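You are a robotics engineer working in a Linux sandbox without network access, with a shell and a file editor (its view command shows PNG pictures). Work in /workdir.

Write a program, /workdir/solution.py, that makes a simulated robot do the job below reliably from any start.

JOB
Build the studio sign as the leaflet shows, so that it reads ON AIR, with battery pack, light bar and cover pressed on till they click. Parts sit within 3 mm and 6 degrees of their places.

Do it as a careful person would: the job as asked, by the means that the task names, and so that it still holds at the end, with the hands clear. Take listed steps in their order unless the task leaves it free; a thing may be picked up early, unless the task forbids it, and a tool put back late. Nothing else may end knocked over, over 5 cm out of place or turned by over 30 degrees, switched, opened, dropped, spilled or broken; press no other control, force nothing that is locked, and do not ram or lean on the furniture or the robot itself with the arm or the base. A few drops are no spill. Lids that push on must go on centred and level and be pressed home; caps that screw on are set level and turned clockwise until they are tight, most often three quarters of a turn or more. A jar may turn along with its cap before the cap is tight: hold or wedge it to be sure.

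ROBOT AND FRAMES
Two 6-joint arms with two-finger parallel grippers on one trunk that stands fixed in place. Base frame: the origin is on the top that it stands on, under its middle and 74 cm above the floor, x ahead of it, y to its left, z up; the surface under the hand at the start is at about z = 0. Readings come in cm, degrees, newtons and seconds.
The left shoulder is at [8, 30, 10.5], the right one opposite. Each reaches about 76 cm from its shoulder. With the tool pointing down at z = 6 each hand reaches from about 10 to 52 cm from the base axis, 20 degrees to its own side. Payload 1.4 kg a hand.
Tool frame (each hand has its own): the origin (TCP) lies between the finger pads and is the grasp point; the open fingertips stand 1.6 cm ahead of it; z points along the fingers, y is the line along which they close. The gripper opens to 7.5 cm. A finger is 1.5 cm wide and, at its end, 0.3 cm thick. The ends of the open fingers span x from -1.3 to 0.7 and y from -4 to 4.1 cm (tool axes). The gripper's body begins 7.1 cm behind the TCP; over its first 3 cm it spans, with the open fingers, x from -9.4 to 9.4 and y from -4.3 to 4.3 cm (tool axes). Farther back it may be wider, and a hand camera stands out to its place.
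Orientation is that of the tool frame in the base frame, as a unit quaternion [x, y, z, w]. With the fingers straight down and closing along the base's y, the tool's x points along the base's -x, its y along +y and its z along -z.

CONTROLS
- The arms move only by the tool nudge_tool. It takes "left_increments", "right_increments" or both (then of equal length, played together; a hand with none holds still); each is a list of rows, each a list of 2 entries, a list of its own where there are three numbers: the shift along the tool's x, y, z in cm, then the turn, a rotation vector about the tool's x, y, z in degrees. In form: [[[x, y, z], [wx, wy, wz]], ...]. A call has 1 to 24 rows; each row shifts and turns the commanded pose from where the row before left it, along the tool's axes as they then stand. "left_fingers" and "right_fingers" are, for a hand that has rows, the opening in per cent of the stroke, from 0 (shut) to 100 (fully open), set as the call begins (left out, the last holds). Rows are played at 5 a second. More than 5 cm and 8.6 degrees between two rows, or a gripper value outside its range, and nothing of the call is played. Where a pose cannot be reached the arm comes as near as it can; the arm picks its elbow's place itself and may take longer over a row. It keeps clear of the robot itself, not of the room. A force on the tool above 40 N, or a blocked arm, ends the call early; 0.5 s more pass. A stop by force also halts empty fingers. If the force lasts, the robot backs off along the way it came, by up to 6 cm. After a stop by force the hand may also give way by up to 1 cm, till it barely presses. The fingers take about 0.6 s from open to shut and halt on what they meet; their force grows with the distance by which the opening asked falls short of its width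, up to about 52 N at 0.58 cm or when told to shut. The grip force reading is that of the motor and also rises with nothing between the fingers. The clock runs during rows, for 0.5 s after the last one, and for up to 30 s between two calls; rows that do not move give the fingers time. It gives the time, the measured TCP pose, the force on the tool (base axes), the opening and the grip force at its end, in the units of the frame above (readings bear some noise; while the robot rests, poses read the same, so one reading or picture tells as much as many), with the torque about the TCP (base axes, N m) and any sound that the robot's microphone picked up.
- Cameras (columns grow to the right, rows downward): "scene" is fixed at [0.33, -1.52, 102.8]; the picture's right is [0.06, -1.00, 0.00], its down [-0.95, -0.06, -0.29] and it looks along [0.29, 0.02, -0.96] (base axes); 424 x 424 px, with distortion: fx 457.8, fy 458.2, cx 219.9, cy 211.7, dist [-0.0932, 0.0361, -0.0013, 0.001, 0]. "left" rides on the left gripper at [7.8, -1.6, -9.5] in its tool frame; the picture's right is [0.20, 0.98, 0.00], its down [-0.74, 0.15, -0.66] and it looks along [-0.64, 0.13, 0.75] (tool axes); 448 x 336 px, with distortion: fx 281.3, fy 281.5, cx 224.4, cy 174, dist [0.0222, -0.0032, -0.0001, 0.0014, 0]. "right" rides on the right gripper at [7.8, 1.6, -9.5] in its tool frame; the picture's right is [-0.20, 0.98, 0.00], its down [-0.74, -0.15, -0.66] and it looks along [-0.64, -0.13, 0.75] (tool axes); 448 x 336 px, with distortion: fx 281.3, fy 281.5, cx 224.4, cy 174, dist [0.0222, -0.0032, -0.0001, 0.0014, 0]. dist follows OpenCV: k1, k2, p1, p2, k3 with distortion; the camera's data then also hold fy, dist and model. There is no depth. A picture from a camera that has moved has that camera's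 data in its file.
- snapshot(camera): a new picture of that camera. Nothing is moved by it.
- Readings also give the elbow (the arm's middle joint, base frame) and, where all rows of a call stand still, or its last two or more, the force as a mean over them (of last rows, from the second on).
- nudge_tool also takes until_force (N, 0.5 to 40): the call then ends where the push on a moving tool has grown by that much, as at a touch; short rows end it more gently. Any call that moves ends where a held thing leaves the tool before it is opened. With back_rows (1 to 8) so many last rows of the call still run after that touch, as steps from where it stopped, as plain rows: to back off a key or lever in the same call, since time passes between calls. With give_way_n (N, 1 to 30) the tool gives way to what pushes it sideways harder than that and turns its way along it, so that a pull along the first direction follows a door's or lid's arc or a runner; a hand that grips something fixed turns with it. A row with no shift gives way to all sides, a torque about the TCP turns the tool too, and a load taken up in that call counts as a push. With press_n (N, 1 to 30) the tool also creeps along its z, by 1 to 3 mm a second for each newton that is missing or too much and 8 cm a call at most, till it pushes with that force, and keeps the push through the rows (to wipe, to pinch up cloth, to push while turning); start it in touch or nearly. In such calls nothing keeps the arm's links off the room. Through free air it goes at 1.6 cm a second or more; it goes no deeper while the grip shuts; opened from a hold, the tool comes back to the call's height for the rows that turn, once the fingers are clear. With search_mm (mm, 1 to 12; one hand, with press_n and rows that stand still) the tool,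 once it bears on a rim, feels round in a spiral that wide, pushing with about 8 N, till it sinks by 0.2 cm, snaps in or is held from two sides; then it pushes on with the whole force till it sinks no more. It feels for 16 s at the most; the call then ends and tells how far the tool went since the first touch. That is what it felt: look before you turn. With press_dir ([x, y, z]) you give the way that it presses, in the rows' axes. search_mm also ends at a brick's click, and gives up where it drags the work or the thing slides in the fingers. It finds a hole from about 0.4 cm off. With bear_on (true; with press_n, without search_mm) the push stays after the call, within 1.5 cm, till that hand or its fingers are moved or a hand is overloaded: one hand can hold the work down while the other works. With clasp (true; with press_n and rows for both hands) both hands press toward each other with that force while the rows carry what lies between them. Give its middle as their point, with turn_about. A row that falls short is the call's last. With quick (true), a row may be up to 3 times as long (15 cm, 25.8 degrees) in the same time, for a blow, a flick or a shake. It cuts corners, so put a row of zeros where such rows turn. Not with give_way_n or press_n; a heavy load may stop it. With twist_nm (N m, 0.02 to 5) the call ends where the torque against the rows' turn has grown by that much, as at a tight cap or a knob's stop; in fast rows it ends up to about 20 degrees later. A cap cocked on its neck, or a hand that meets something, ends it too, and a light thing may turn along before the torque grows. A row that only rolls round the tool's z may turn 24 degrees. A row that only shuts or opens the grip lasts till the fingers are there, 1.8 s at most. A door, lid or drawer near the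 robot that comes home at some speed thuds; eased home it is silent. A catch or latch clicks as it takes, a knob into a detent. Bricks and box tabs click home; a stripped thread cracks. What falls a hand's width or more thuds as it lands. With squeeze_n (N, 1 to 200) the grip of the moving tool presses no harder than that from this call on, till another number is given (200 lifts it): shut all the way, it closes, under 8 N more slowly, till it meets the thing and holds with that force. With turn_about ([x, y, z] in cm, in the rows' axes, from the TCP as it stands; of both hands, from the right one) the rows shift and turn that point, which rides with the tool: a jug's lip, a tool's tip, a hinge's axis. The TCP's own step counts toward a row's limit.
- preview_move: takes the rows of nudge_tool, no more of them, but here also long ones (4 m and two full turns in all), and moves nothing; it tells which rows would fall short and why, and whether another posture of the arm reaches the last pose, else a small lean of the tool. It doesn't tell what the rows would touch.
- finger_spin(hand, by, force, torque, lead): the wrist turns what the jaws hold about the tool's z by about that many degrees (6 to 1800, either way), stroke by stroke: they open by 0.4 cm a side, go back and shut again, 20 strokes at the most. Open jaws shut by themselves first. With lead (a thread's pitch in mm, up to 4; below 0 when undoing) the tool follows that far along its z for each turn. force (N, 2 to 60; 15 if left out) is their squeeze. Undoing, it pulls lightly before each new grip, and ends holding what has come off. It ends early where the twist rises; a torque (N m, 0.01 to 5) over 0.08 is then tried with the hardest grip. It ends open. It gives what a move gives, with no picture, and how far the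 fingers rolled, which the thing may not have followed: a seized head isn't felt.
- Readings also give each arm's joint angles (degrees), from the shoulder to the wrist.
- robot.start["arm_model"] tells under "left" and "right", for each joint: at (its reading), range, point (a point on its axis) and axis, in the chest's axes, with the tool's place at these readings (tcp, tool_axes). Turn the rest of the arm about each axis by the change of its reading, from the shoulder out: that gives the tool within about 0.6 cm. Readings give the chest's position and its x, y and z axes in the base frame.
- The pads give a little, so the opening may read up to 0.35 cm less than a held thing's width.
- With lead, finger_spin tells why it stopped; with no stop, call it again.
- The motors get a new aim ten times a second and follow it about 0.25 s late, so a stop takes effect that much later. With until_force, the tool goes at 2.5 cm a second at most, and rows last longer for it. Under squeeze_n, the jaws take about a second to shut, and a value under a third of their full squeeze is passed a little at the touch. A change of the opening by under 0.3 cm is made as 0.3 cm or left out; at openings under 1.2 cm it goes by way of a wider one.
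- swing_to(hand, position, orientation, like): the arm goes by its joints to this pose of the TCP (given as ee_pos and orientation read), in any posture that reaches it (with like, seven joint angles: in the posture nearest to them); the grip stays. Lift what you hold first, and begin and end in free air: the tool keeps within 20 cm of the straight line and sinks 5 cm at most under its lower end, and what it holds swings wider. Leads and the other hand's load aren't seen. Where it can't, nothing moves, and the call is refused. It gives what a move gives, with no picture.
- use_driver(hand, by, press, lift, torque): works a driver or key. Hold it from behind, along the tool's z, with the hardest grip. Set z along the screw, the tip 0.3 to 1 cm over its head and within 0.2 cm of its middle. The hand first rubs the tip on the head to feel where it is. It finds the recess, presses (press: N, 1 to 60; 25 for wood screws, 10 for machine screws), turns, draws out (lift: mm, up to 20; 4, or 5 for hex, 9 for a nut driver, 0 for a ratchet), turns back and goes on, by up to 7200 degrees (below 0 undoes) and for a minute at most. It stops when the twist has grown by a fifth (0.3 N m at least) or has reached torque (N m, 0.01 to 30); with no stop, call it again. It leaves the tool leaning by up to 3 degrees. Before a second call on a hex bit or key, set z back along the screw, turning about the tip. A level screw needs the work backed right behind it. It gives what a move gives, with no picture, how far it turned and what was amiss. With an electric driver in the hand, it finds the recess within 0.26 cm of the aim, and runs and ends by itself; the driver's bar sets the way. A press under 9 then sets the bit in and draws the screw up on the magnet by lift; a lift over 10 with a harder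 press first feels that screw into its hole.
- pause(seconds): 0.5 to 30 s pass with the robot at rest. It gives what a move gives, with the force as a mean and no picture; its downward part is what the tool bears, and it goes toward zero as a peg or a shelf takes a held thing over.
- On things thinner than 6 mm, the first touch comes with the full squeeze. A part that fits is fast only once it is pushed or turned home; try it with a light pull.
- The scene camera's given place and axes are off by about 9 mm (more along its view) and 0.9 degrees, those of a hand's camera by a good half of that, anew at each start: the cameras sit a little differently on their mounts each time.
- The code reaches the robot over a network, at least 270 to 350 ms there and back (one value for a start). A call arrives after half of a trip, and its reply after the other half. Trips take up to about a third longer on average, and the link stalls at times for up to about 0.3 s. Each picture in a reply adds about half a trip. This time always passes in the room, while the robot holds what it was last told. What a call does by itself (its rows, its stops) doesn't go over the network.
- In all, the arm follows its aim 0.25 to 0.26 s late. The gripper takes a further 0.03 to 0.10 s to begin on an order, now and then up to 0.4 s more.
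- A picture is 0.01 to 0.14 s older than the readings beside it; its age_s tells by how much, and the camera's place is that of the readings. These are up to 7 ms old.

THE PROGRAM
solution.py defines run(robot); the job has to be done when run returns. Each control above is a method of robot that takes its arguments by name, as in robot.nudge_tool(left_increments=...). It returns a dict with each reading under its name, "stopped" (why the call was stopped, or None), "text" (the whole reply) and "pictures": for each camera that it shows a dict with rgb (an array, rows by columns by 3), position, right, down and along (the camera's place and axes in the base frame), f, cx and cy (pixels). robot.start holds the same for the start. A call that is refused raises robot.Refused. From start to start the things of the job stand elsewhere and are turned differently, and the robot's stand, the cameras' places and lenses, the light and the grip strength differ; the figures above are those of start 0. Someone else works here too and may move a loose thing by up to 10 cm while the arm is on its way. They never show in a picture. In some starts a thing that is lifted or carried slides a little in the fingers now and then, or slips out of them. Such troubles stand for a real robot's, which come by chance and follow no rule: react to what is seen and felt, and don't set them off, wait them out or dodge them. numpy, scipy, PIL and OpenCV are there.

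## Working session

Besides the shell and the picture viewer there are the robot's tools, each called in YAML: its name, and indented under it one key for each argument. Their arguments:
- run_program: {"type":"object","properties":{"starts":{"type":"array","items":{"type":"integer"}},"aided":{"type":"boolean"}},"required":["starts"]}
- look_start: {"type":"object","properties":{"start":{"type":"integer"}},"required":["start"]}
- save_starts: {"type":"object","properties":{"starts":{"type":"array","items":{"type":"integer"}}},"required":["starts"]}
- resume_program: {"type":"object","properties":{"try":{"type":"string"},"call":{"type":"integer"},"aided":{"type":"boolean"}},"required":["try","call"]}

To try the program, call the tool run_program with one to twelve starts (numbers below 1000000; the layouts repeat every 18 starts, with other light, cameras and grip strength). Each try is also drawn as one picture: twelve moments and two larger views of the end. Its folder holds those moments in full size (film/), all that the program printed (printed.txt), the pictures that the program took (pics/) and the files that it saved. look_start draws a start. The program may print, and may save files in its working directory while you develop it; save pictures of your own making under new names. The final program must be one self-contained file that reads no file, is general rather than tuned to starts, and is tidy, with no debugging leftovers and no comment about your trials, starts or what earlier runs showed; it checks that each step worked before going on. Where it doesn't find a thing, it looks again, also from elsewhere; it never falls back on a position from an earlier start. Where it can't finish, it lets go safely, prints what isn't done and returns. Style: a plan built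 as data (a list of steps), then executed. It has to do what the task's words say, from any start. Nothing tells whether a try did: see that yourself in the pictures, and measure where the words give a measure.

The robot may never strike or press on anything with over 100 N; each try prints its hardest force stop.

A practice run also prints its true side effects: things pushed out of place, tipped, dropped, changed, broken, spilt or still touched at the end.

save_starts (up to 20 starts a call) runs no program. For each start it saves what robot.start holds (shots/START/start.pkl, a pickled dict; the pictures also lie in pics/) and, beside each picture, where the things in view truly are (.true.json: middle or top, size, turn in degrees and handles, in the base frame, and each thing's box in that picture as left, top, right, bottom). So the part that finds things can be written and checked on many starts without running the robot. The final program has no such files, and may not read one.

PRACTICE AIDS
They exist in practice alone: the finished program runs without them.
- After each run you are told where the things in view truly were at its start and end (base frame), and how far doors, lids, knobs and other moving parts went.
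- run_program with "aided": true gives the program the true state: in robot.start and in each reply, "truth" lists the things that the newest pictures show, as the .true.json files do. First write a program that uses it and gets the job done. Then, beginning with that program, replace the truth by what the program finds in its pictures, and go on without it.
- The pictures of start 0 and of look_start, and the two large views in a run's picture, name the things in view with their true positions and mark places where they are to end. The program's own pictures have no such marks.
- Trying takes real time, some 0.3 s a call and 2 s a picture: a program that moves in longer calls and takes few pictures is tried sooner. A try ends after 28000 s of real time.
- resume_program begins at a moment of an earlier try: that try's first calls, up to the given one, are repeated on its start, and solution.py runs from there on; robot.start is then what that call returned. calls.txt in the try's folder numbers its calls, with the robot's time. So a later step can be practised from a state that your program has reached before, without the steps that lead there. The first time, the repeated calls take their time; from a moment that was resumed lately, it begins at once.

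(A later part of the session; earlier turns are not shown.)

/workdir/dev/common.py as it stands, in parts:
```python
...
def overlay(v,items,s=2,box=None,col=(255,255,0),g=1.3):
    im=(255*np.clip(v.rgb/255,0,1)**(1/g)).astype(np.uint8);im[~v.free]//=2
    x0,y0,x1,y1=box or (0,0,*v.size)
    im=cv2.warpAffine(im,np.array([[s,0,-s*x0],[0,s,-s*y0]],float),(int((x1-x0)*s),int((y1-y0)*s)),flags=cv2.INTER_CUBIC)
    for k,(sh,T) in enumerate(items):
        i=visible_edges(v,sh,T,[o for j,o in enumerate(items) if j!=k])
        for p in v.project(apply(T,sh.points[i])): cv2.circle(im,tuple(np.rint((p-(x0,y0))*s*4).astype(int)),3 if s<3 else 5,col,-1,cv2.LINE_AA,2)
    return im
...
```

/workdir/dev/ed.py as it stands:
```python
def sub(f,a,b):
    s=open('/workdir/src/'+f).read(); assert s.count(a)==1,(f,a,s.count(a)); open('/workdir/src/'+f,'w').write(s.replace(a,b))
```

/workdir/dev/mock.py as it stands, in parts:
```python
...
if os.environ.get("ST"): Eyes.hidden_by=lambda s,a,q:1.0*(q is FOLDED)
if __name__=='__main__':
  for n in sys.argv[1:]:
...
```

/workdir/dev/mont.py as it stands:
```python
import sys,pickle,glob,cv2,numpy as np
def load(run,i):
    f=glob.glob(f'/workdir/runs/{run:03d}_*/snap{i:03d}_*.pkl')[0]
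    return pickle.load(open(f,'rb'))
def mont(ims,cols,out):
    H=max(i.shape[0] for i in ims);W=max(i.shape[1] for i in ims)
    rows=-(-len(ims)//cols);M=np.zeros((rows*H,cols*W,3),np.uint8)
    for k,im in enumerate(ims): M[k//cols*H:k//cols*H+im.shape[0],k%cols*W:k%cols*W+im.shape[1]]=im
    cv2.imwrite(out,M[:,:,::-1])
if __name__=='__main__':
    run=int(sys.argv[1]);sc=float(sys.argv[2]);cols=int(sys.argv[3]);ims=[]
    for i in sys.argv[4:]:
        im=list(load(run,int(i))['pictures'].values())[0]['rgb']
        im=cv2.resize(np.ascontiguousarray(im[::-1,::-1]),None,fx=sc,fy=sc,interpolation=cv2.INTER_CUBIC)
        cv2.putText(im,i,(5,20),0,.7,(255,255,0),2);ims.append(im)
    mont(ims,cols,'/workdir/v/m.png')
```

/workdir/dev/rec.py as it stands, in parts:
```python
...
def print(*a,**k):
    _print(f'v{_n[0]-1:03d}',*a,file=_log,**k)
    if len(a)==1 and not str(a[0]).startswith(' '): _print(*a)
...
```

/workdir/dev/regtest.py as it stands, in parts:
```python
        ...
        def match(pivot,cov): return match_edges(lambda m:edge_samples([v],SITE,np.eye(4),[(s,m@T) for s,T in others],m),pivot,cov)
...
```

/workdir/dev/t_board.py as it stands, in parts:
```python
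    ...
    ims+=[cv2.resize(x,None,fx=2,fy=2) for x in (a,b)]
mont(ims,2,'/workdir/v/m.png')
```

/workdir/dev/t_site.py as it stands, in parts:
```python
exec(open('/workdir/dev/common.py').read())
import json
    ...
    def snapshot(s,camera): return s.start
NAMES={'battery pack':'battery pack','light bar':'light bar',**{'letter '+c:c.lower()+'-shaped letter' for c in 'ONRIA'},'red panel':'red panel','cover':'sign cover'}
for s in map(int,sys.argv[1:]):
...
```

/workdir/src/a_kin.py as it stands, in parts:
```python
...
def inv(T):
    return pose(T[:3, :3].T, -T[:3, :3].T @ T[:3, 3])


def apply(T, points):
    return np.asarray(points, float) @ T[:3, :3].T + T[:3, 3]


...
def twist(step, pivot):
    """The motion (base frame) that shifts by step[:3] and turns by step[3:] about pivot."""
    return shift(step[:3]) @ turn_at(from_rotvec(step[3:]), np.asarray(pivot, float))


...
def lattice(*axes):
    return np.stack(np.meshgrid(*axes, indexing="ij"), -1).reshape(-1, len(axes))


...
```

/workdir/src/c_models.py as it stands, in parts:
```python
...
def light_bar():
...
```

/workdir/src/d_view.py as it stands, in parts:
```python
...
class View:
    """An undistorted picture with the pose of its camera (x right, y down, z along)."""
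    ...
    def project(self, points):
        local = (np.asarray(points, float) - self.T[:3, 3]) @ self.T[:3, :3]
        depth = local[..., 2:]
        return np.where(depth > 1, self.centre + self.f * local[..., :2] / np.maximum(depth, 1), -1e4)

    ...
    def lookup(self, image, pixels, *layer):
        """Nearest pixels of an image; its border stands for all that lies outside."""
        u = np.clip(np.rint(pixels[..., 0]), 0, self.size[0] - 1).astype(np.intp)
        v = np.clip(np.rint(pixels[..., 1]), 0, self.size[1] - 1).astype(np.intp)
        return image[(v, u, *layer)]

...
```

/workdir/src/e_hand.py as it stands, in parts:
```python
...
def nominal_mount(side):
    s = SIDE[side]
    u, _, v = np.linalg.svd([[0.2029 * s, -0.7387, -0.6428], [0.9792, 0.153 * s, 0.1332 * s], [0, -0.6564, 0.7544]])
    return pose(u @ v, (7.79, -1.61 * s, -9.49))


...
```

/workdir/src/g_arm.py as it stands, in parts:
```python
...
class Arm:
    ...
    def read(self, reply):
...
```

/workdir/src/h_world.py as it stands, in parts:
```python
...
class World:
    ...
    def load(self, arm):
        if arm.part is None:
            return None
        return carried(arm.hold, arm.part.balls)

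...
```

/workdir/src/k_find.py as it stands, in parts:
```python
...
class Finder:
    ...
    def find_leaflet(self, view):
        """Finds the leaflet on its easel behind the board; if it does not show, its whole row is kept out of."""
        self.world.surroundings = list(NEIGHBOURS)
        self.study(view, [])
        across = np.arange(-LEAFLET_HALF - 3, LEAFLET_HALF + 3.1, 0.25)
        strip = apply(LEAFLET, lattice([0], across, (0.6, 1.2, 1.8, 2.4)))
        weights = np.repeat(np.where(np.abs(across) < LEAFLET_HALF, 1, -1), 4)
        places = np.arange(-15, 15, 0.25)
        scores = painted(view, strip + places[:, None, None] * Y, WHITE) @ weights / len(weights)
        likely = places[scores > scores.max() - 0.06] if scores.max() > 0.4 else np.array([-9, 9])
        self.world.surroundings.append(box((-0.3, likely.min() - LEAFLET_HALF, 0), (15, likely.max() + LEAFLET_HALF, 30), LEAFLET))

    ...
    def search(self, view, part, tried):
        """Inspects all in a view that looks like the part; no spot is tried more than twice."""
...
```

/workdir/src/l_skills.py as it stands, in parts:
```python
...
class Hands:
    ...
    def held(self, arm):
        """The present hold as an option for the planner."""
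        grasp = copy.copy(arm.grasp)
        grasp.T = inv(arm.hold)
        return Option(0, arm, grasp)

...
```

```bash
cd /workdir; export OMP_NUM_THREADS=1 OPENBLAS_NUM_THREADS=1; python3 - <<'E'
exec(open('/workdir/dev/ed.py').read())
sub('k_find.py','''        places = np.arange(-15, 15, 0.25)
''','''        places = np.arange(-8, 8.1, 0.25)
''')
sub('k_find.py','''        likely = places[scores > scores.max() - 0.06] if scores.max() > 0.4 else np.array([-9, 9])
''','''        likely = places[(scores > scores.max() - 0.06) | (scores.max() < 0.4)]
''')
E
grep -n "letter N" runs/042_start317/log.txt | head -20; sed -n '/== fit letter N/,$p' runs/042_start317/log.txt | head -40 | cut -c1-220; ls runs/042_start317 | head -8; ls runs/042_start317/film
```

```text
24:v016   found letter N credit 1.00 truth[-0.05 -0.01  0.05] y9 t0
25:v016 == find letter N call 54 t None cpu 51
109:v043 == fit letter N call 181 t None cpu 73
117:v046 fit letter N: the letter N slipped out of the left hand
118:v046 == fit letter N call 195 t 471.5 cpu 74
123:v083 fit letter N: the letter N is nowhere to be seen
124:v083 == fit letter N call 271 t None cpu 102
126:v117 fit letter N: the letter N is nowhere to be seen
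127:v117 == fit letter N call 332 t None cpu 116
130:v152 fit letter N: the letter N is nowhere to be seen
131:v152 == fit letter N call 396 t None cpu 136
136:v189 fit letter N: the letter N is nowhere to be seen
137:v189 == fit letter N call 466 t None cpu 162
141:v225 fit letter N: the letter N is nowhere to be seen
142:v225 == fit letter N call 534 t None cpu 185
147:v262 fit letter N: the letter N is nowhere to be seen
148:v262 == fit letter N call 610 t None cpu 210
152:v298 fit letter N: the letter N is nowhere to be seen
153:v298 == fit letter N call 676 t None cpu 233
158:v335 fit letter N: the letter N is nowhere to be seen
v043 == fit letter N call 181 t None cpu 73
v044  pick left seat 4.6 1.15 [ 0.5   0.   -0.87] 355.5
v045    sight 0.00 | N up[-0.    0.01  1.  ] m16.3 e0.85 c0.98 s1.00 [-0.12  0.17  0.06  0.67  0.29  0.14] truth[ 0.07 -0.18 -0.01] y9 t0
v046    sight 0.00 | N up[-0.01  0.01  1.  ] m17.5 e0.72 c0.97 s1.00 [ 0.    0.01  0.02 -0.19  0.12 -0.3 ] truth[ 0.07 -0.19 -0.04] y9 t0
v046   closed 1.15 1.02 [-0.12 -0.03  0.04 -2.06 -1.73  1.45]
v046  move left seat 2.3 [ 0.5   0.   -0.87] 462.1
v046   seat at call 193
v046     ! 195 stopped in row 16 (left hand): the held thing left the tool; the commanded pose is now the measured one ['heard: thud']
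v046 fit letter N: the letter N slipped out of the left hand
v046 == fit letter N call 195 t 471.5 cpu 74
v050    inspect right 0.00 [18.04 26.66 21.83] | N up[0. 0. 1.] m0.0 e0.00 c0.00 s0.00 | N up[0. 0. 1.] m0.0 e0.00 c0.00 s0.00 f0.28
v051    inspect left 0.75 [18.04 26.66 21.83] | R up[-0.  0.  1.] m0.4 e0.42 c0.07 s0.04 | N up[ 1. -0. -0.] m0.4 e0.41 c0.07 s0.04 f0.44
v052    inspect left 0.77 [18.04 26.66 21.83] | N up[0. 0. 1.] m0.0 e0.00 c0.00 s0.00 | N up[0. 0. 1.] m0.0 e0.00 c0.00 s0.00 f0.15
v053    inspect right 0.00 [18.04 26.66 21.83] | N up[0. 0. 1.] m0.0 e0.00 c0.00 s0.00 | N up[0. 0. 1.] m0.0 e0.00 c0.00 s0.00 f0.01
v083 fit letter N: the letter N is nowhere to be seen
v083 == fit letter N call 271 t None cpu 102
v087    inspect left 0.79 [18.04 26.66 21.83] | I up[0.02 0.02 1.  ] m-1.8 e0.40 c-0.47 s0.32 | A up[ 0. -0.  1.] m-2.7 e0.30 c-0.77 s0.97 f0.03
v117 fit letter N: the letter N is nowhere to be seen
v117 == fit letter N call 332 t None cpu 116
v121    inspect left 0.79 [18.04 26.66 21.83] | N up[0. 0. 1.] m0.0 e0.00 c0.00 s0.00 | N up[0. 0. 1.] m0.0 e0.00 c0.00 s0.00 f0.13
v122    inspect left 0.77 [18.04 26.66 21.83] | R up[ 0.04 -0.02  1.  ] m-2.3 e0.35 c-0.43 s0.83 | I up[ 0.01  0.11 -0.99] m-2.7 e0.38 c-0.78 s1.00 f0.04
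v152 fit letter N: the letter N is nowhere to be seen
v152 == fit letter N call 396 t None cpu 136
v156    inspect right 0.00 [18.04 26.66 21.83] | N up[0. 0. 1.] m0.0 e0.00 c0.00 s0.00 | N up[0. 0. 1.] m0.0 e0.00 c0.00 s0.00 f0.18
v157    inspect left 0.76 [18.04 26.66 21.83] | R up[ 1.  0. -0.] m0.4 e0.42 c0.00 s0.03 | R up[-1.   -0.   -0.04] m0.4 e0.23 c0.13 s0.02 f0.07
v158    inspect left 0.80 [18.04 26.66 21.83] | N up[0. 0. 1.] m0.0 e0.00 c0.00 s0.00 | N up[0. 0. 1.] m0.0 e0.00 c0.00 s0.00 f0.14
v159    inspect left 0.94 [18.04 26.66 21.83] | A up[ 0.96 -0.04 -0.28] m-1.2 e0.59 c-0.20 s0.49 | A up[ 0.96 -0.   -0.26] m-2.7 e0.21 c-0.88 s0.38 f0.06
v189 fit letter N: the letter N is nowhere to be seen
v189 == fit letter N call 466 t None cpu 162
v193    inspect right 0.00 [18.04 26.66 21.83] | N up[0. 0. 1.] m0.0 e0.00 c0.00 s0.00 | N up[0. 0. 1.] m0.0 e0.00 c0.00 s0.00 f0.34
v194    inspect right 0.00 [18.04 26.66 21.83] | N up[0. 0. 1.] m0.0 e0.00 c0.00 s0.00 | N up[0. 0. 1.] m0.0 e0.00 c0.00 s0.00 f0.00
v195    inspect right 0.68 [18.04 26.66 21.83] | A up[ 0.97  0.   -0.26] m-3.1 e0.24 c-0.50 s0.69 | I up[ 0.98 -0.01 -0.18] m-3.4 e0.25 c-0.36 s0.67 f0.34
v225 fit letter N: the letter N is nowhere to be seen
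v225 == fit letter N call 534 t None cpu 185
v229    inspect left 0.79 [18.04 26.66 21.83] | N up[0. 0. 1.] m0.0 e0.00 c0.00 s0.00 | N up[0. 0. 1.] m0.0 e0.00 c0.00 s0.00 f0.13
v230    inspect left 0.00 [18.04 26.66 21.83] | N up[-0. -0. -1.] m0.6 e0.63 c0.07 s0.05 | N up[ 0.  0. -1.] m0.6 e0.63 c0.07 s0.06 f0.52
v231    inspect left 0.76 [18.04 26.66 21.83] | R up[ 1.  0. -0.] m0.0 e0.11 c0.00 s0.05 | R up[-1.    0.   -0.04] m0.0 e0.06 c0.00 s0.01 f0.18
v232    inspect right 0.00 [18.04 26.66 21.83] | N up[0. 0. 1.] m0.0 e0.00 c0.00 s0.00 | N up[0. 0. 1.] m0.0 e0.00 c0.00 s0.00 f0.01
v262 fit letter N: the letter N is nowhere to be seen
v262 == fit letter N call 610 t None cpu 210
calls.txt
cp_0058.pkl
cp_0071.pkl
cp_0083.pkl
cp_0118.pkl
cp_0140.pkl
cp_0168.pkl
cp_0181.pkl
00_0s.png
01_1629s.png
02_1783s.png
03_1988s.png
04_2135s.png
05_2175s.png
06_2233s.png
07_2249s.png
08_2347s.png
09_2394s.png
10_2419s.png
11_2450s.png
```

```bash
cd /workdir; export OMP_NUM_THREADS=1 OPENBLAS_NUM_THREADS=1; cat > dev/sv2.py <<'E'
exec(open("/workdir/dev/common.py").read())
sc=float(sys.argv[2]);cols=int(sys.argv[3]);ims=[]
for i in sys.argv[4:]:
    d=pickle.load(open(f'/workdir/runs/{sys.argv[1]}/v{int(i):03d}.pkl','rb'));im=cv2.resize(np.ascontiguousarray(d['picture']['rgb']),None,fx=sc,fy=sc,interpolation=cv2.INTER_CUBIC)
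    cv2.putText(im,f"{i} {d.get('side','')} c{d.get('call',0)}",(4,18),0,.6,(0,255,255),2);ims.append(im)
mont(ims,cols,'/workdir/v/m.png')
E
python3 dev/sv2.py 042_start317 1.75 2 44 48 51 52
```

```text
(no output)
```

View /workdir/v/m.png

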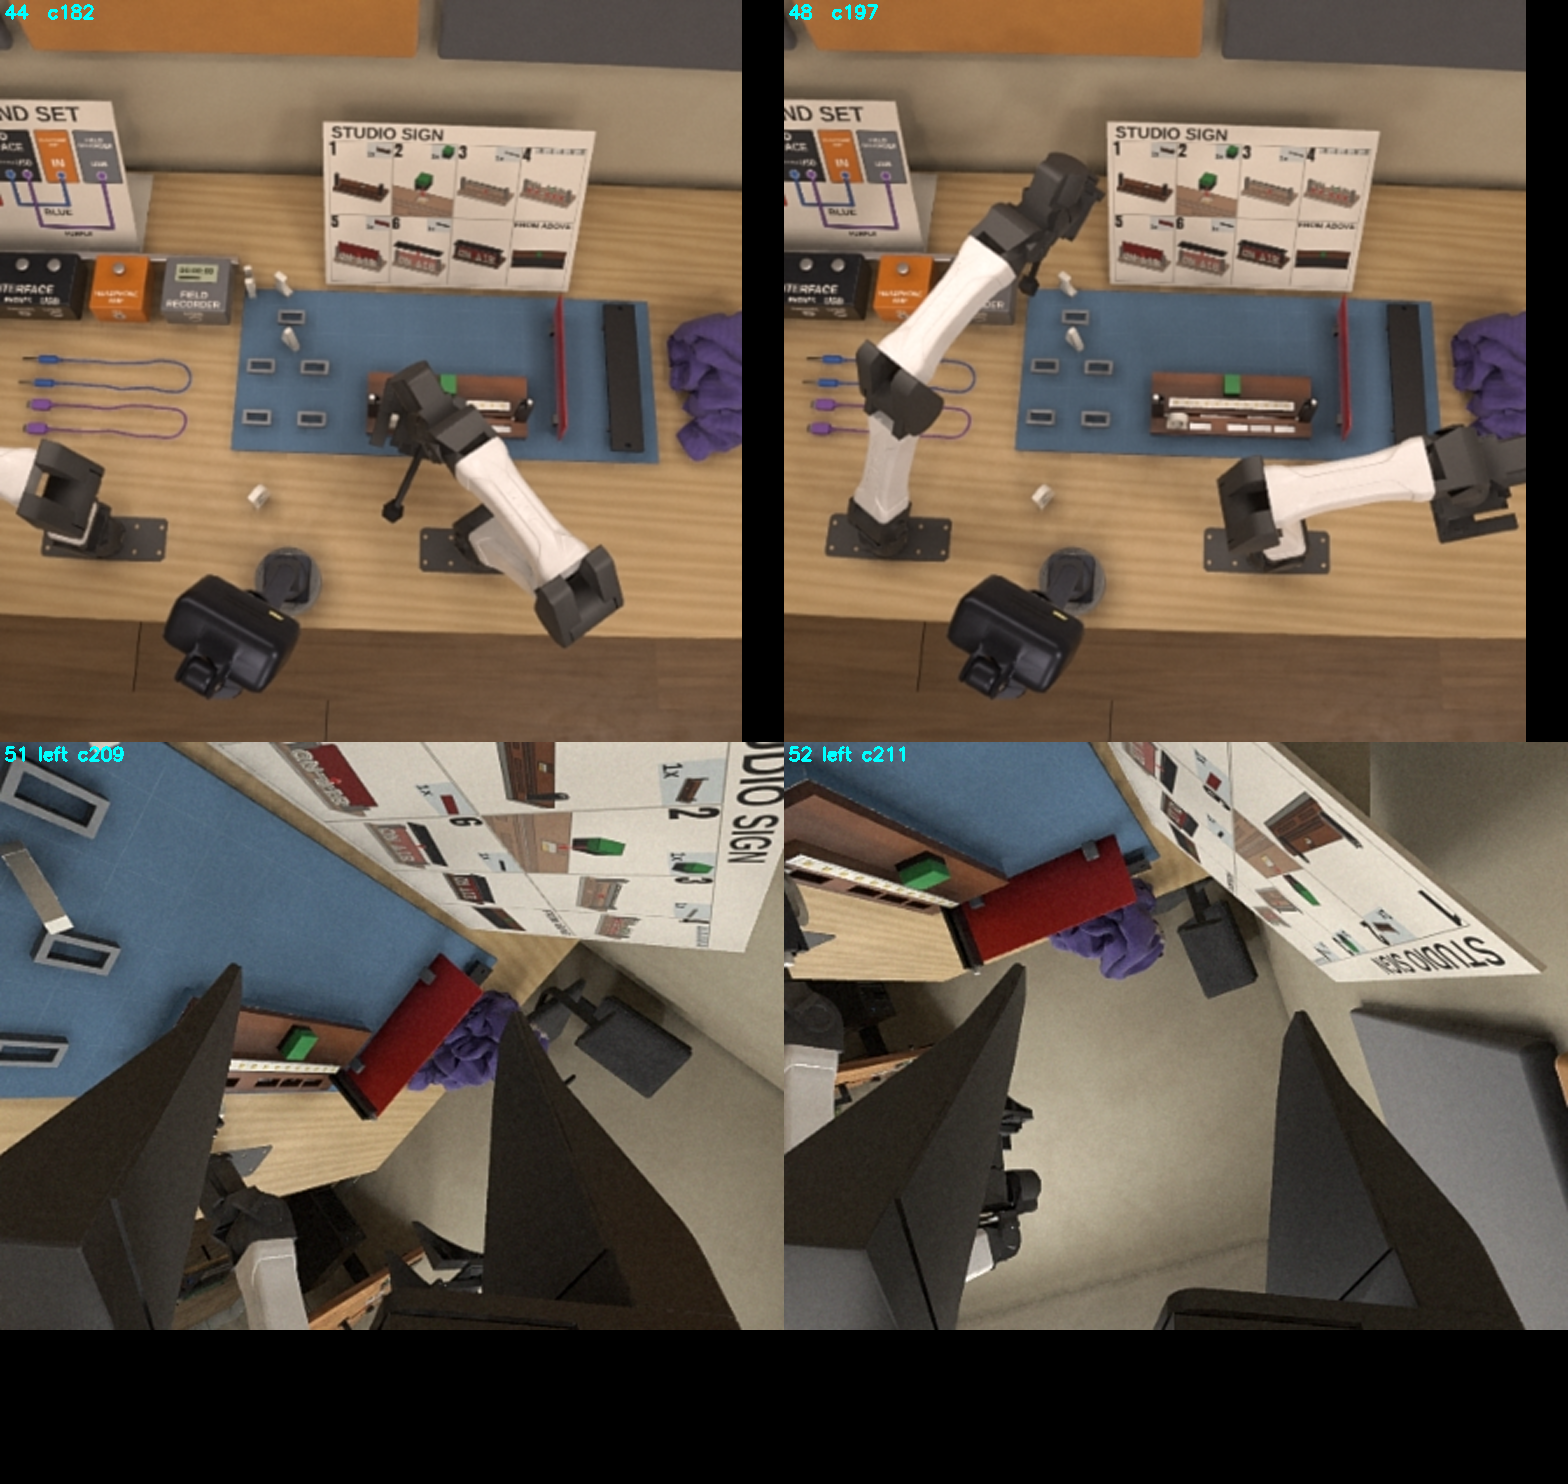

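```bash
cd /workdir; export OMP_NUM_THREADS=1 OPENBLAS_NUM_THREADS=1; python3 - <<'E'
exec(open("/workdir/dev/common.py").read())
for i in range(47,84):
    d=pickle.load(open(f'/workdir/runs/042_start317/v{i:03d}.pkl','rb'))
    n=d['truth'].get('n-shaped letter')
    print(i,d.get('side'),d['call'],d['T'][:3,3].round(0),d['T'][:3,2].round(1),n['n'],n['centre'],end=' | ' if i%2 else '\n')
E
python3 dev/sv2.py 042_start317 1.15 3 49 54 56 58 60 62
```

```text
47 None 196 [-53.  10. 146.] [ 0.3  0.  -0.9] 196 [60.1, -5.8, 0.9] | 48 None 197 [-53.  10. 146.] [ 0.3  0.  -0.9] 197 [60.1, -5.8, 0.9]
49 None 200 [-53.  10. 146.] [ 0.3  0.  -0.9] 200 [60.1, -5.8, 0.9] | 50 right 203 [ 8. 15. 27.] [ 0.6  0.8 -0.1] 203 [60.1, -5.8, 0.9]
51 left 209 [18. 39. 33.] [-0.3 -0.9 -0.4] 208 [60.1, -5.8, 0.9] | 52 left 211 [20. 43. 23.] [-0.2 -1.   0.1] 208 [60.1, -5.8, 0.9]
53 right 216 [15. 11. 24.] [0.1 1.  0.1] 208 [60.1, -5.8, 0.9] | 54 right 218 [10. 22. 32.] [-0.   0.4 -0.9] 208 [60.1, -5.8, 0.9]
55 None 219 [-53.  10. 146.] [ 0.3  0.  -0.9] 208 [60.1, -5.8, 0.9] | 56 right 221 [ 5. 10. 32.] [ 0.1  0.1 -1. ] 208 [60.1, -5.8, 0.9]
57 None 222 [-53.  10. 146.] [ 0.3  0.  -0.9] 208 [60.1, -5.8, 0.9] | 58 left 225 [ 9. 47. 33.] [-0.  -0.2 -1. ] 225 [60.1, -5.8, 0.9]
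59 None 226 [-53.  10. 146.] [ 0.3  0.  -0.9] 226 [60.1, -5.8, 0.9] | 60 left 230 [-2. 25. 32.] [-0.1 -0.2 -1. ] 229 [60.1, -5.8, 0.9]
61 None 231 [-53.  10. 146.] [ 0.3  0.  -0.9] 229 [60.1, -5.8, 0.9] | 62 left 233 [-9. 22. 30.] [-0.  -0.4 -0.9] 229 [60.1, -5.8, 0.9]
63 None 234 [-53.  10. 146.] [ 0.3  0.  -0.9] 229 [60.1, -5.8, 0.9] | 64 left 236 [-0. 51. 32.] [-0.2 -0.3 -0.9] 229 [60.1, -5.8, 0.9]
65 None 237 [-53.  10. 146.] [ 0.3  0.  -0.9] 229 [60.1, -5.8, 0.9] | 66 right 239 [ 14. -12.  34.] [-0.2 -0.  -1. ] 229 [60.1, -5.8, 0.9]
67 None 240 [-53.  10. 146.] [ 0.3  0.  -0.9] 229 [60.1, -5.8, 0.9] | 68 left 243 [-19.  25.  33.] [ 0.   0.2 -1. ] 229 [60.1, -5.8, 0.9]
69 None 244 [-53.  10. 146.] [ 0.3  0.  -0.9] 229 [60.1, -5.8, 0.9] | 70 right 246 [-6. -0. 32.] [-0.1 -0.4 -0.9] 229 [60.1, -5.8, 0.9]
71 None 247 [-53.  10. 146.] [ 0.3  0.  -0.9] 229 [60.1, -5.8, 0.9] | 72 left 249 [-15.  12.  32.] [-0.1  0.1 -1. ] 229 [60.1, -5.8, 0.9]
73 None 250 [-53.  10. 146.] [ 0.3  0.  -0.9] 229 [60.1, -5.8, 0.9] | 74 right 254 [-19.  35.  31.] [ 0.1  0.1 -1. ] 229 [60.1, -5.8, 0.9]
75 None 255 [-53.  10. 146.] [ 0.3  0.  -0.9] 229 [60.1, -5.8, 0.9] | 76 left 260 [-18.   5.  29.] [ 0.1 -0.4 -0.9] 229 [60.1, -5.8, 0.9]
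77 None 261 [-53.  10. 146.] [ 0.3  0.  -0.9] 229 [60.1, -5.8, 0.9] | 78 right 263 [  6. -26.  33.] [ 0.  -0.2 -1. ] 229 [60.1, -5.8, 0.9]
79 None 264 [-53.  10. 146.] [ 0.3  0.  -0.9] 229 [60.1, -5.8, 0.9] | 80 right 266 [ -6. -20.  32.] [-0.1 -0.4 -0.9] 229 [60.1, -5.8, 0.9]
81 None 267 [-53.  10. 146.] [ 0.3  0.  -0.9] 229 [60.1, -5.8, 0.9] | 82 right 270 [-25. -29.  33.] [ 0.2  0.1 -1. ] 229 [60.1, -5.8, 0.9]
83 None 271 [-53.  10. 146.] [ 0.3  0.  -0.9] 229 [60.1, -5.8, 0.9] | 
```

View /workdir/v/m.png

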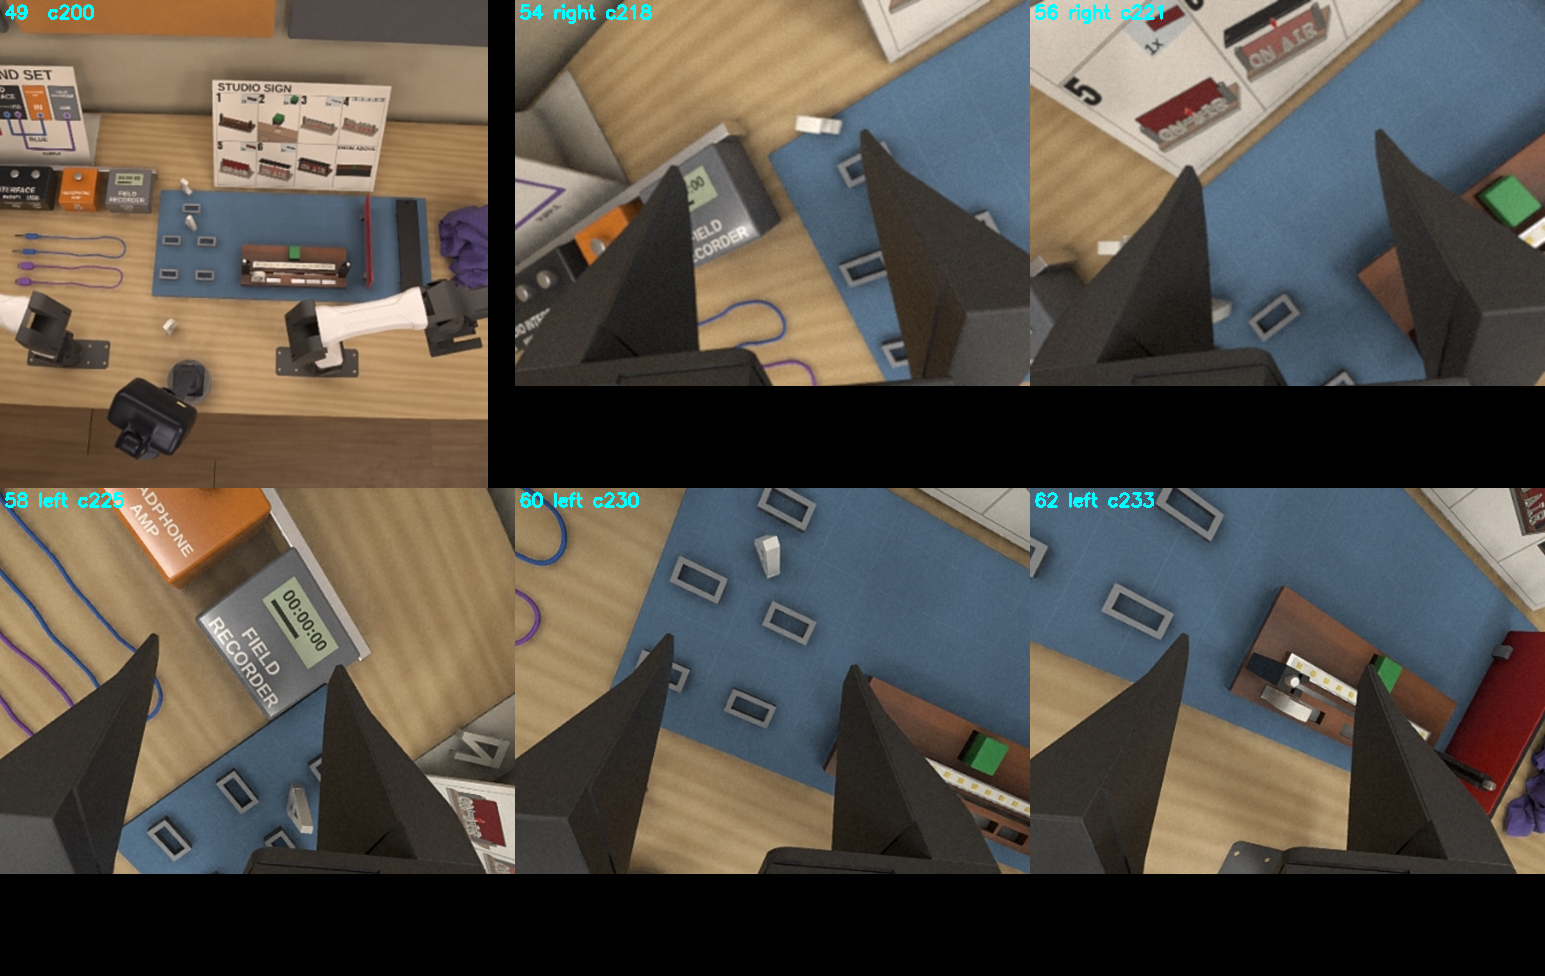

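```bash
cd /workdir; export OMP_NUM_THREADS=1 OPENBLAS_NUM_THREADS=1; cat > dev/barviews.py <<'E'
exec(open("/workdir/dev/common.py").read())
import re
def bar_holds(pattern):
    """(run, [view indices], text) for each hold of the bar near its seat"""
    out=[]
    for d in sorted(glob.glob('/workdir/runs/'+pattern)):
        if not os.path.exists(d+'/log.txt'): continue
        on=False;seat=False
        for l in open(d+'/log.txt'):
            if ' == ' in l: on='fit light bar' in l;seat=False
            if on and 'seat at call' in l: seat=True
            m=re.match(r'v(\d+)   hold ((?:\d\.\d\d )+)fit (\S+)',l)
            if on and m:
                n=len(m.group(2).split());i=int(m.group(1))
                out.append((os.path.basename(d),list(range(i-n+1,i+1)),seat,l.strip()))
    return out
def one(run,i):
    d=pickle.load(open(f'/workdir/runs/{run}/v{i:03d}.pkl','rb'));v=View(d['picture'],d.get('side','scene'));v.__dict__.update({k:x for k,x in d.items() if k!='free'})
    v.free=np.unpackbits(d['free'])[:v.size[0]*v.size[1]].reshape(v.size[::-1])>0;return v
if __name__=='__main__':
    bar=light_bar();ims=[];seen=set()
    for run,idx,seat,l in bar_holds(sys.argv[1]):
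        if seat and (run,len(idx)) not in seen:
            seen.add((run,len(idx)));v=one(run,idx[-1]);im=overlay(v,[(bar.shape,v.held['light bar'])],0.85,g=1.0)
            cv2.putText(im,f"{run[-3:]} {idx[-1]} {v.side}",(4,18),0,.6,(0,255,255),2);ims.append(im)
    mont(ims[:16],4,'/workdir/v/m.png')
E
python3 dev/barviews.py '042*'
```

```text
(no output)
```

View /workdir/v/m.png

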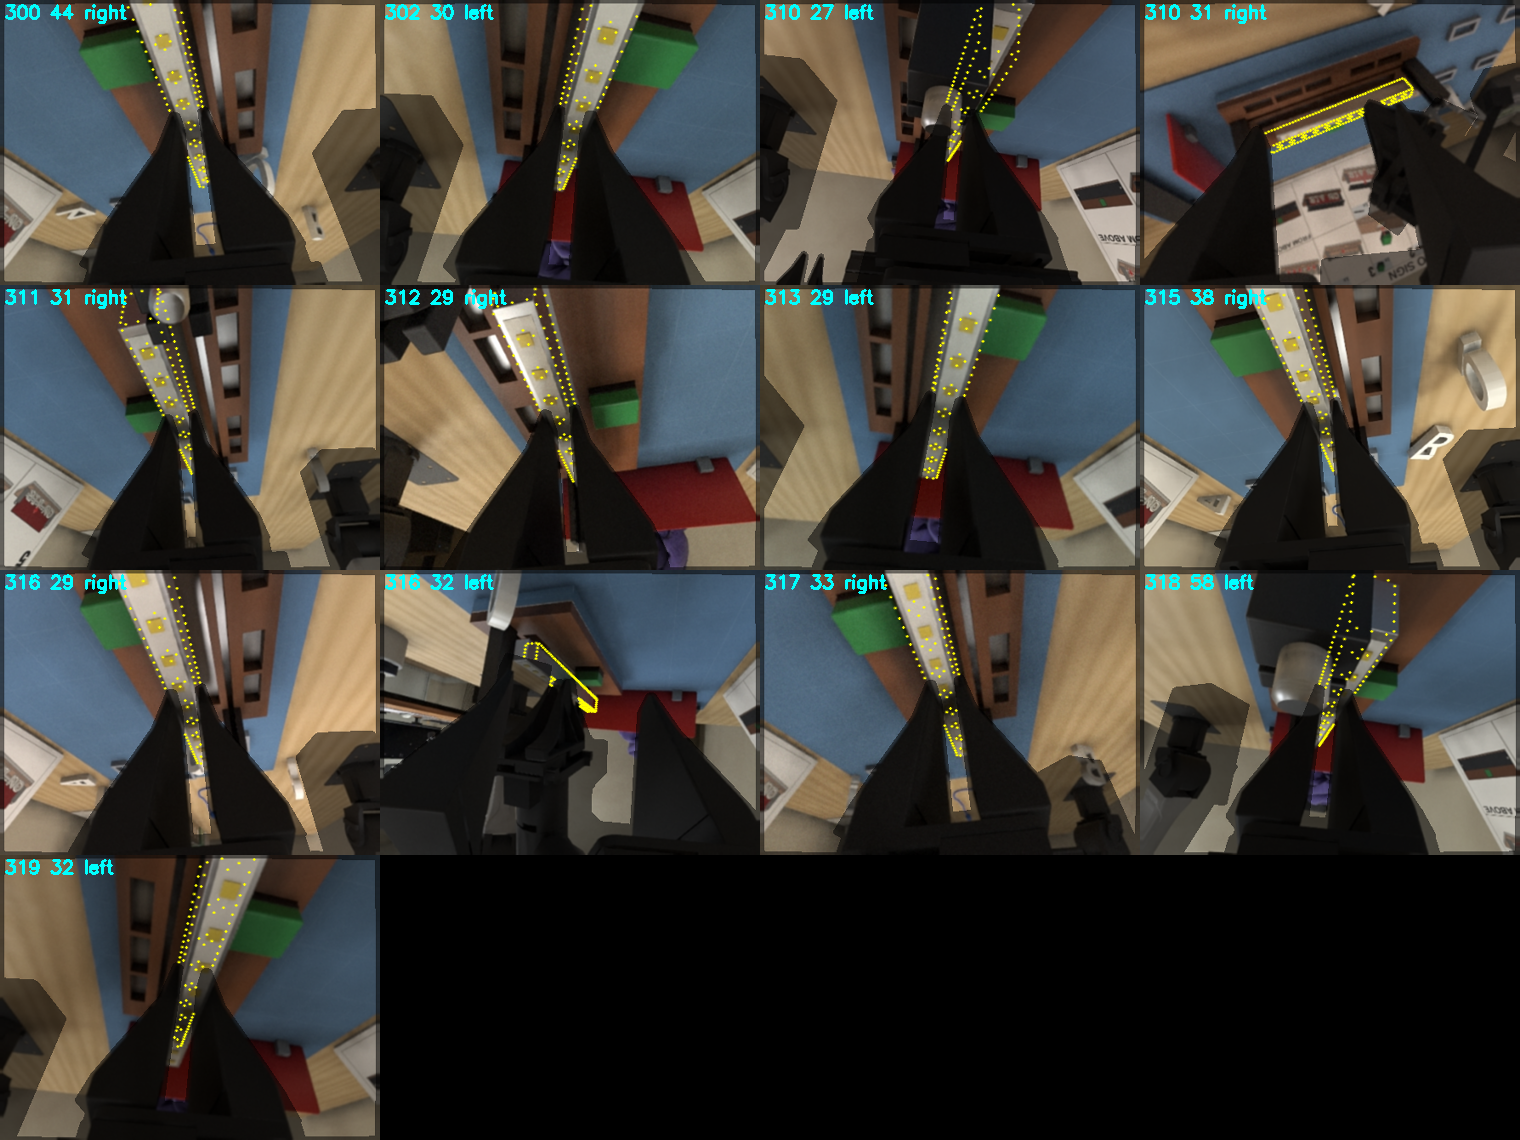

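```bash
cd /workdir; for s in 310 311 312 316 319; do echo "--- $s"; sed -n '/== fit light bar/,/== fit letter O/p' runs/042_start$s/log.txt | grep -v "rub\|hover\|touch\|press\|glow" | head -14 | cut -c1-170; done
```

```text
--- 310
v021 == fit light bar call 77 t 191.4 cpu 46
v022  pick right hand over 13.1 2.2 [0. 1. 0.] 191.4
v023    sight 0.88 | bar up[-0.01 -1.    0.05] m18.3 e0.88 c0.94 s0.60 [ 0.24  0.02 -0.02  0.33  0.3   0.  ] truth[-0.09  0.08 -0.11] y108 t90
v023   closed 2.2 2.06 [ 0.03 -0.03  0.03  0.18  0.03  0.01]
v023  move right hand over 11.8 [0. 1. 0.] 206.7
v024   hold 0.77 fit 0.68 [-0.33 -0.    0.4   0.02 -1.15 -0.82] truth[-0.19 -0.34  0.47] y-178 t48
v025   hand-over 0.72 fit 0.65 [ 0.36 -0.23  0.13 -0.43  4.28 -1.34] truth[-0.65 -0.12  0.21] y-178 t48
v026   hand-over 0.75 fit 0.64 [ 0.02 -0.05 -0.27 -0.6   0.65 -0.16] truth[-0.67 -0.07  0.48] y-178 t48
v026   closed 1.4 1.27 [ 0.08  0.01  0.03 -0.21 -0.61  0.55]
v026  move left seat 5.5 [ 0.5   0.   -0.87] 231.9
v026   seat at call 99
v027   hold 0.87 fit 0.77 [-0.23 -0.    0.44 -0.05 -3.03 -0.14] truth[-0.04  1.35 -0.11] y90 t3
v028   narrow 0.00 wide 0.00
v028   hold 0.90 fit 0.00 [0. 0. 0. 0. 0. 0.] truth[-0.05  1.33 -0.1 ] y90 t5
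--- 311
v027 == fit light bar call 86 t 237.5 cpu 65
v028  pick right seat 8.0 1.4 [ 0.26  0.   -0.97] 202.5
v029    sight 0.69 | bar up[ 0.   -0.01  1.  ] m21.9 e0.70 c1.00 s1.00 [ 0.16  0.07 -0.04  0.1  -0.48  0.03] truth[-0.02 -0.01  0.01] y-90 t0
v030    sight 0.68 | bar up[ 0.   -0.01  1.  ] m22.2 e0.73 c1.00 s1.00 [ 0.01  0.01  0.   -0.   -0.12 -0.07] truth[-0.03 -0.02  0.01] y-90 t0
v030   closed 1.4 1.32 [-0.27 -0.42 -0.15  1.28 -0.19  1.63]
v030  move right seat 5.3 [ 0.26  0.   -0.97] 269.7
v030   seat at call 101
v031   hold 0.87 fit 0.79 [-0.08  0.06 -0.06 -0.36  0.57 -0.71] truth[-0.01  0.03  0.05] y-88 t1
v032   hold 0.82 fit 0.78 [ 0.09 -0.03  0.06  0.17  1.35  0.41] truth[-0.04  0.03  0.08] y-90 t5
v032   entered True 297.8 truth[ 0.02 -0.1   0.4 ] y-90 t2
v032     ! 120  ['heard: snap']
v032 == fit letter O call 123 t 306.8 cpu 68
--- 312
v022 == fit light bar call 81 t 227.3 cpu 54
v023  pick left hand over 16.0 2.2 [0.5  0.87 0.  ] 50.3
v024    sight 0.77 | bar up[-0.01 -1.    0.01] m17.9 e0.85 c0.90 s1.00 [ 0.06 -0.22 -0.27  0.48  1.04  0.56] truth[-0.12  0.28  0.3 ] y110 t90
v025    sight 0.80 | bar up[-0.01 -1.    0.01] m19.2 e0.89 c0.92 s1.00 [ 0.04  0.01 -0.06 -0.03  0.14 -0.01] truth[-0.16  0.27  0.36] y110 t90
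v025   closed 2.2 2.07 [-0.33 -0.1  -0.19 -2.18  1.15  3.1 ]
v025  move left hand over 12.9 [0.5  0.87 0.  ] 259.1
v026   hold 0.79 fit 0.84 [-0.09  0.04 -0.22 -0.04 -1.27 -0.11] truth[0.15 0.15 0.02] y57 t39
v027   hand-over 0.69 fit 0.72 [-0.03  0.05  0.1  -0.04  0.04  0.55] truth[ 0.09  0.1  -0.18] y57 t39
v028   hand-over 0.69 fit 0.72 [-0.01  0.04 -0.04  0.19  0.06 -0.01] truth[ 0.1   0.07 -0.14] y57 t39
v028   closed 1.4 1.32 [-0.02 -0.05  0.04  1.26  0.25  0.25]
v028  move right seat 6.6 [-0.26  0.   -0.97] 284.7
v028   seat at call 110
v029   hold 0.79 fit 0.87 [-0.19  0.05  0.04 -0.2  -0.83 -0.57] truth[ 0.03  0.04 -0.06] y-89 t2
v030   hold 0.82 fit 0.87 [-0.02  0.01 -0.04 -0.05 -0.5  -0.15] truth[ 0.    0.01 -0.07] y-90 t5
--- 316
v022 == fit light bar call 78 t 215.4 cpu 49
v023  pick left hand over 13.1 2.2 [0. 1. 0.] 191.3
v024    sight 0.61 | bar up[ 0.03 -1.    0.03] m12.2 e0.69 c1.00 s0.38 [ 0.38  0.03 -0.22 -1.57  0.4   0.46] truth[-0.19 -0.35  0.04] y69 t90
v025    sight 0.63 | bar up[ 0.02 -1.    0.02] m13.9 e0.75 c0.96 s0.42 [ 0.05 -0.04 -0.09  0.83  0.32  0.51] truth[-0.24 -0.31  0.13] y69 t90
v025   closed 2.2 2.05 [ 0.04  0.7  -0.01 -0.82 -2.65  1.01]
v025  move left hand over 11.0 [0. 1. 0.] 244.3
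v026   hold 0.85 fit 0.70 [-0.33  0.02  0.22 -0.01  0.56  0.27] truth[-0.59  0.55 -0.16] y-32 t46
v027   hand-over 0.77 fit 0.80 [ 0.68 -0.09  0.14 -0.29 -0.83  1.42] truth[-1.36  0.66 -0.29] y-32 t46
v028   hand-over 0.79 fit 0.72 [-0.03  0.01 -0.04 -0.09  0.28  0.11] truth[-1.33  0.65 -0.25] y-32 t46
v028   closed 1.4 1.29 [-0.04  0.05  0.01  0.16 -0.28  0.39]
v028  move right seat 5.5 [ 0.26  0.   -0.97] 271.0
v028   seat at call 105
v029   hold 0.88 fit 0.87 [-0.14 -0.03 -0.15 -0.21 -0.07 -0.33] truth[0.   1.53 0.08] y-90 t1
v030   hold 0.91 fit 0.88 [ 0.03  0.01 -0.05  0.04  0.21  0.04] truth[ 0.02  1.55 -0.15] y-90 t5
--- 319
v022 == fit light bar call 83 t 208.1 cpu 44
v023  pick right hand over 14.3 2.2 [-0.5  -0.87  0.  ] 208.1
v024    sight 0.79 | bar up[0.01 1.   0.02] m14.2 e0.84 c1.00 s0.42 [ 0.16  0.03 -0.08 -0.17 -0.21  0.32] truth[ 0.04 -0.01 -0.08] y-90 t90
v024 fit light bar: something is in the way of the right hand
v024 == fit light bar call 91 t 226.1 cpu 45
v025   gone | bar up[0.01 1.   0.02] m-9.6 e0.00 c-0.88 s0.71 truth[-2.26 -5.51 -0.08] y-90 t90
v026    inspect right 0.97 [10.06  3.51  1.38] | bar up[0.01 1.   0.07] m25.7 e0.75 c1.00 s1.00 | bar up[0. 1. 0.] m11.9 e0.45 c1.00 s1.00 f0.75
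v026   found light bar credit 1.00 truth[ 0.08  0.13 -0.04] y-90 t90
v026  pick right hand over 17.2 2.2 [-0.26 -0.97  0.  ] 232.8
v027    sight 0.83 | bar up[0.01 1.   0.06] m16.1 e0.90 c1.00 s0.52 [ 0.03 -0.05 -0.3   0.01 -0.86  0.36] truth[0.05 0.19 0.25] y-90 t90
v028    sight 0.85 | bar up[0.01 1.   0.04] m16.6 e0.97 c1.00 s0.49 [-0.04 -0.13 -0.24 -0.06 -0.73  0.18] truth[0.09 0.32 0.48] y-90 t90
v028   closed 2.2 2.06 [ 0.06  0.43 -0.15 -2.5  -3.44  0.85]
v028  move right hand over 13.5 [-0.26 -0.97  0.  ] 255.2
v029   hold 0.85 fit 0.88 [-0.11 -0.05  0.09 -0.   -0.19 -0.41] truth[ 0.18 -0.41  0.36] y146 t63
```

```bash
cd /workdir; export OMP_NUM_THREADS=1 OPENBLAS_NUM_THREADS=1; cat > dev/barstrip.py <<'E'
__name__='x'
exec(open("/workdir/dev/barviews.py").read())
bar=light_bar();data=[];seen=set()
for run,idx,seat,l in bar_holds('0[34]*'):
    if not seat or (run,len(idx)) in seen or int(run[:3])<31: continue
    seen.add((run,len(idx)))
    V=[one(run,i) for i in idx];T=V[0].held.get('light bar')
    if T is None: continue
    m=re.search(r'\[([^\]]*)\] truth\??\[([^\]]*)\]',l)
    if not m: continue
    d=np.array(m.group(1).split(),float);tr=np.array(m.group(2).split(),float)
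    tool=V[0].T@inv(nominal_mount(V[0].side));h0=inv(tool)@T
    T=tool@twist(d,h0[:3,3])@h0
    for v in V: v.ridge_maps={};v.tone=v.tone.astype(np.float16)
    data.append((run,idx,T,float(tr@T[:3,0]),[dict(picture=v.picture,T=v.T,free=np.packbits(v.free),side=v.camera) for v in V]))
pickle.dump(data,open('/workdir/dev/bars.pkl','wb'));print(len(data))
E
python3 dev/barstrip.py; cat > dev/barstrip2.py <<'E'
exec(open("/workdir/dev/common.py").read())
data=pickle.load(open('/workdir/dev/bars.pkl','rb'));ims=[]
def mk(d):
    v=View(d['picture'],d['side']);v.T=d['T'];v.free=np.unpackbits(d['free'])[:v.size[0]*v.size[1]].reshape(v.size[::-1])>0;return v
for run,idx,T,err,V in data:
    v=mk(V[-1]);xs,ys=np.arange(-14,14,0.057),np.arange(-1.1,1.1,0.057)
    P=lattice(xs,ys,[2.2]);px=v.project(apply(T,P)).reshape(len(xs),len(ys),2).astype(np.float32)
    im=cv2.remap(v.rgb,px,None,cv2.INTER_LINEAR);im[~v.lookup(v.free,px)]=(60,0,60);im=np.ascontiguousarray(np.clip(im,0,255).astype(np.uint8).transpose(1,0,2))
    im=np.vstack([im,np.zeros((8,im.shape[1],3),np.uint8)])
    for e in (-10,10): c=int((e+14)/0.057);im[-8:-2,c-1:c+1]=(255,255,0)
    cv2.putText(im,f"{run[1:3]}_{run[9:]}{'w'*(len(V)>1)} {err:.1f}",(200,im.shape[0]-1),0,.4,(0,255,255),1);ims.append(im)
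mont(ims[:75],3,'/workdir/v/m.png')
E
python3 dev/barstrip2.py
```

```text
55
```

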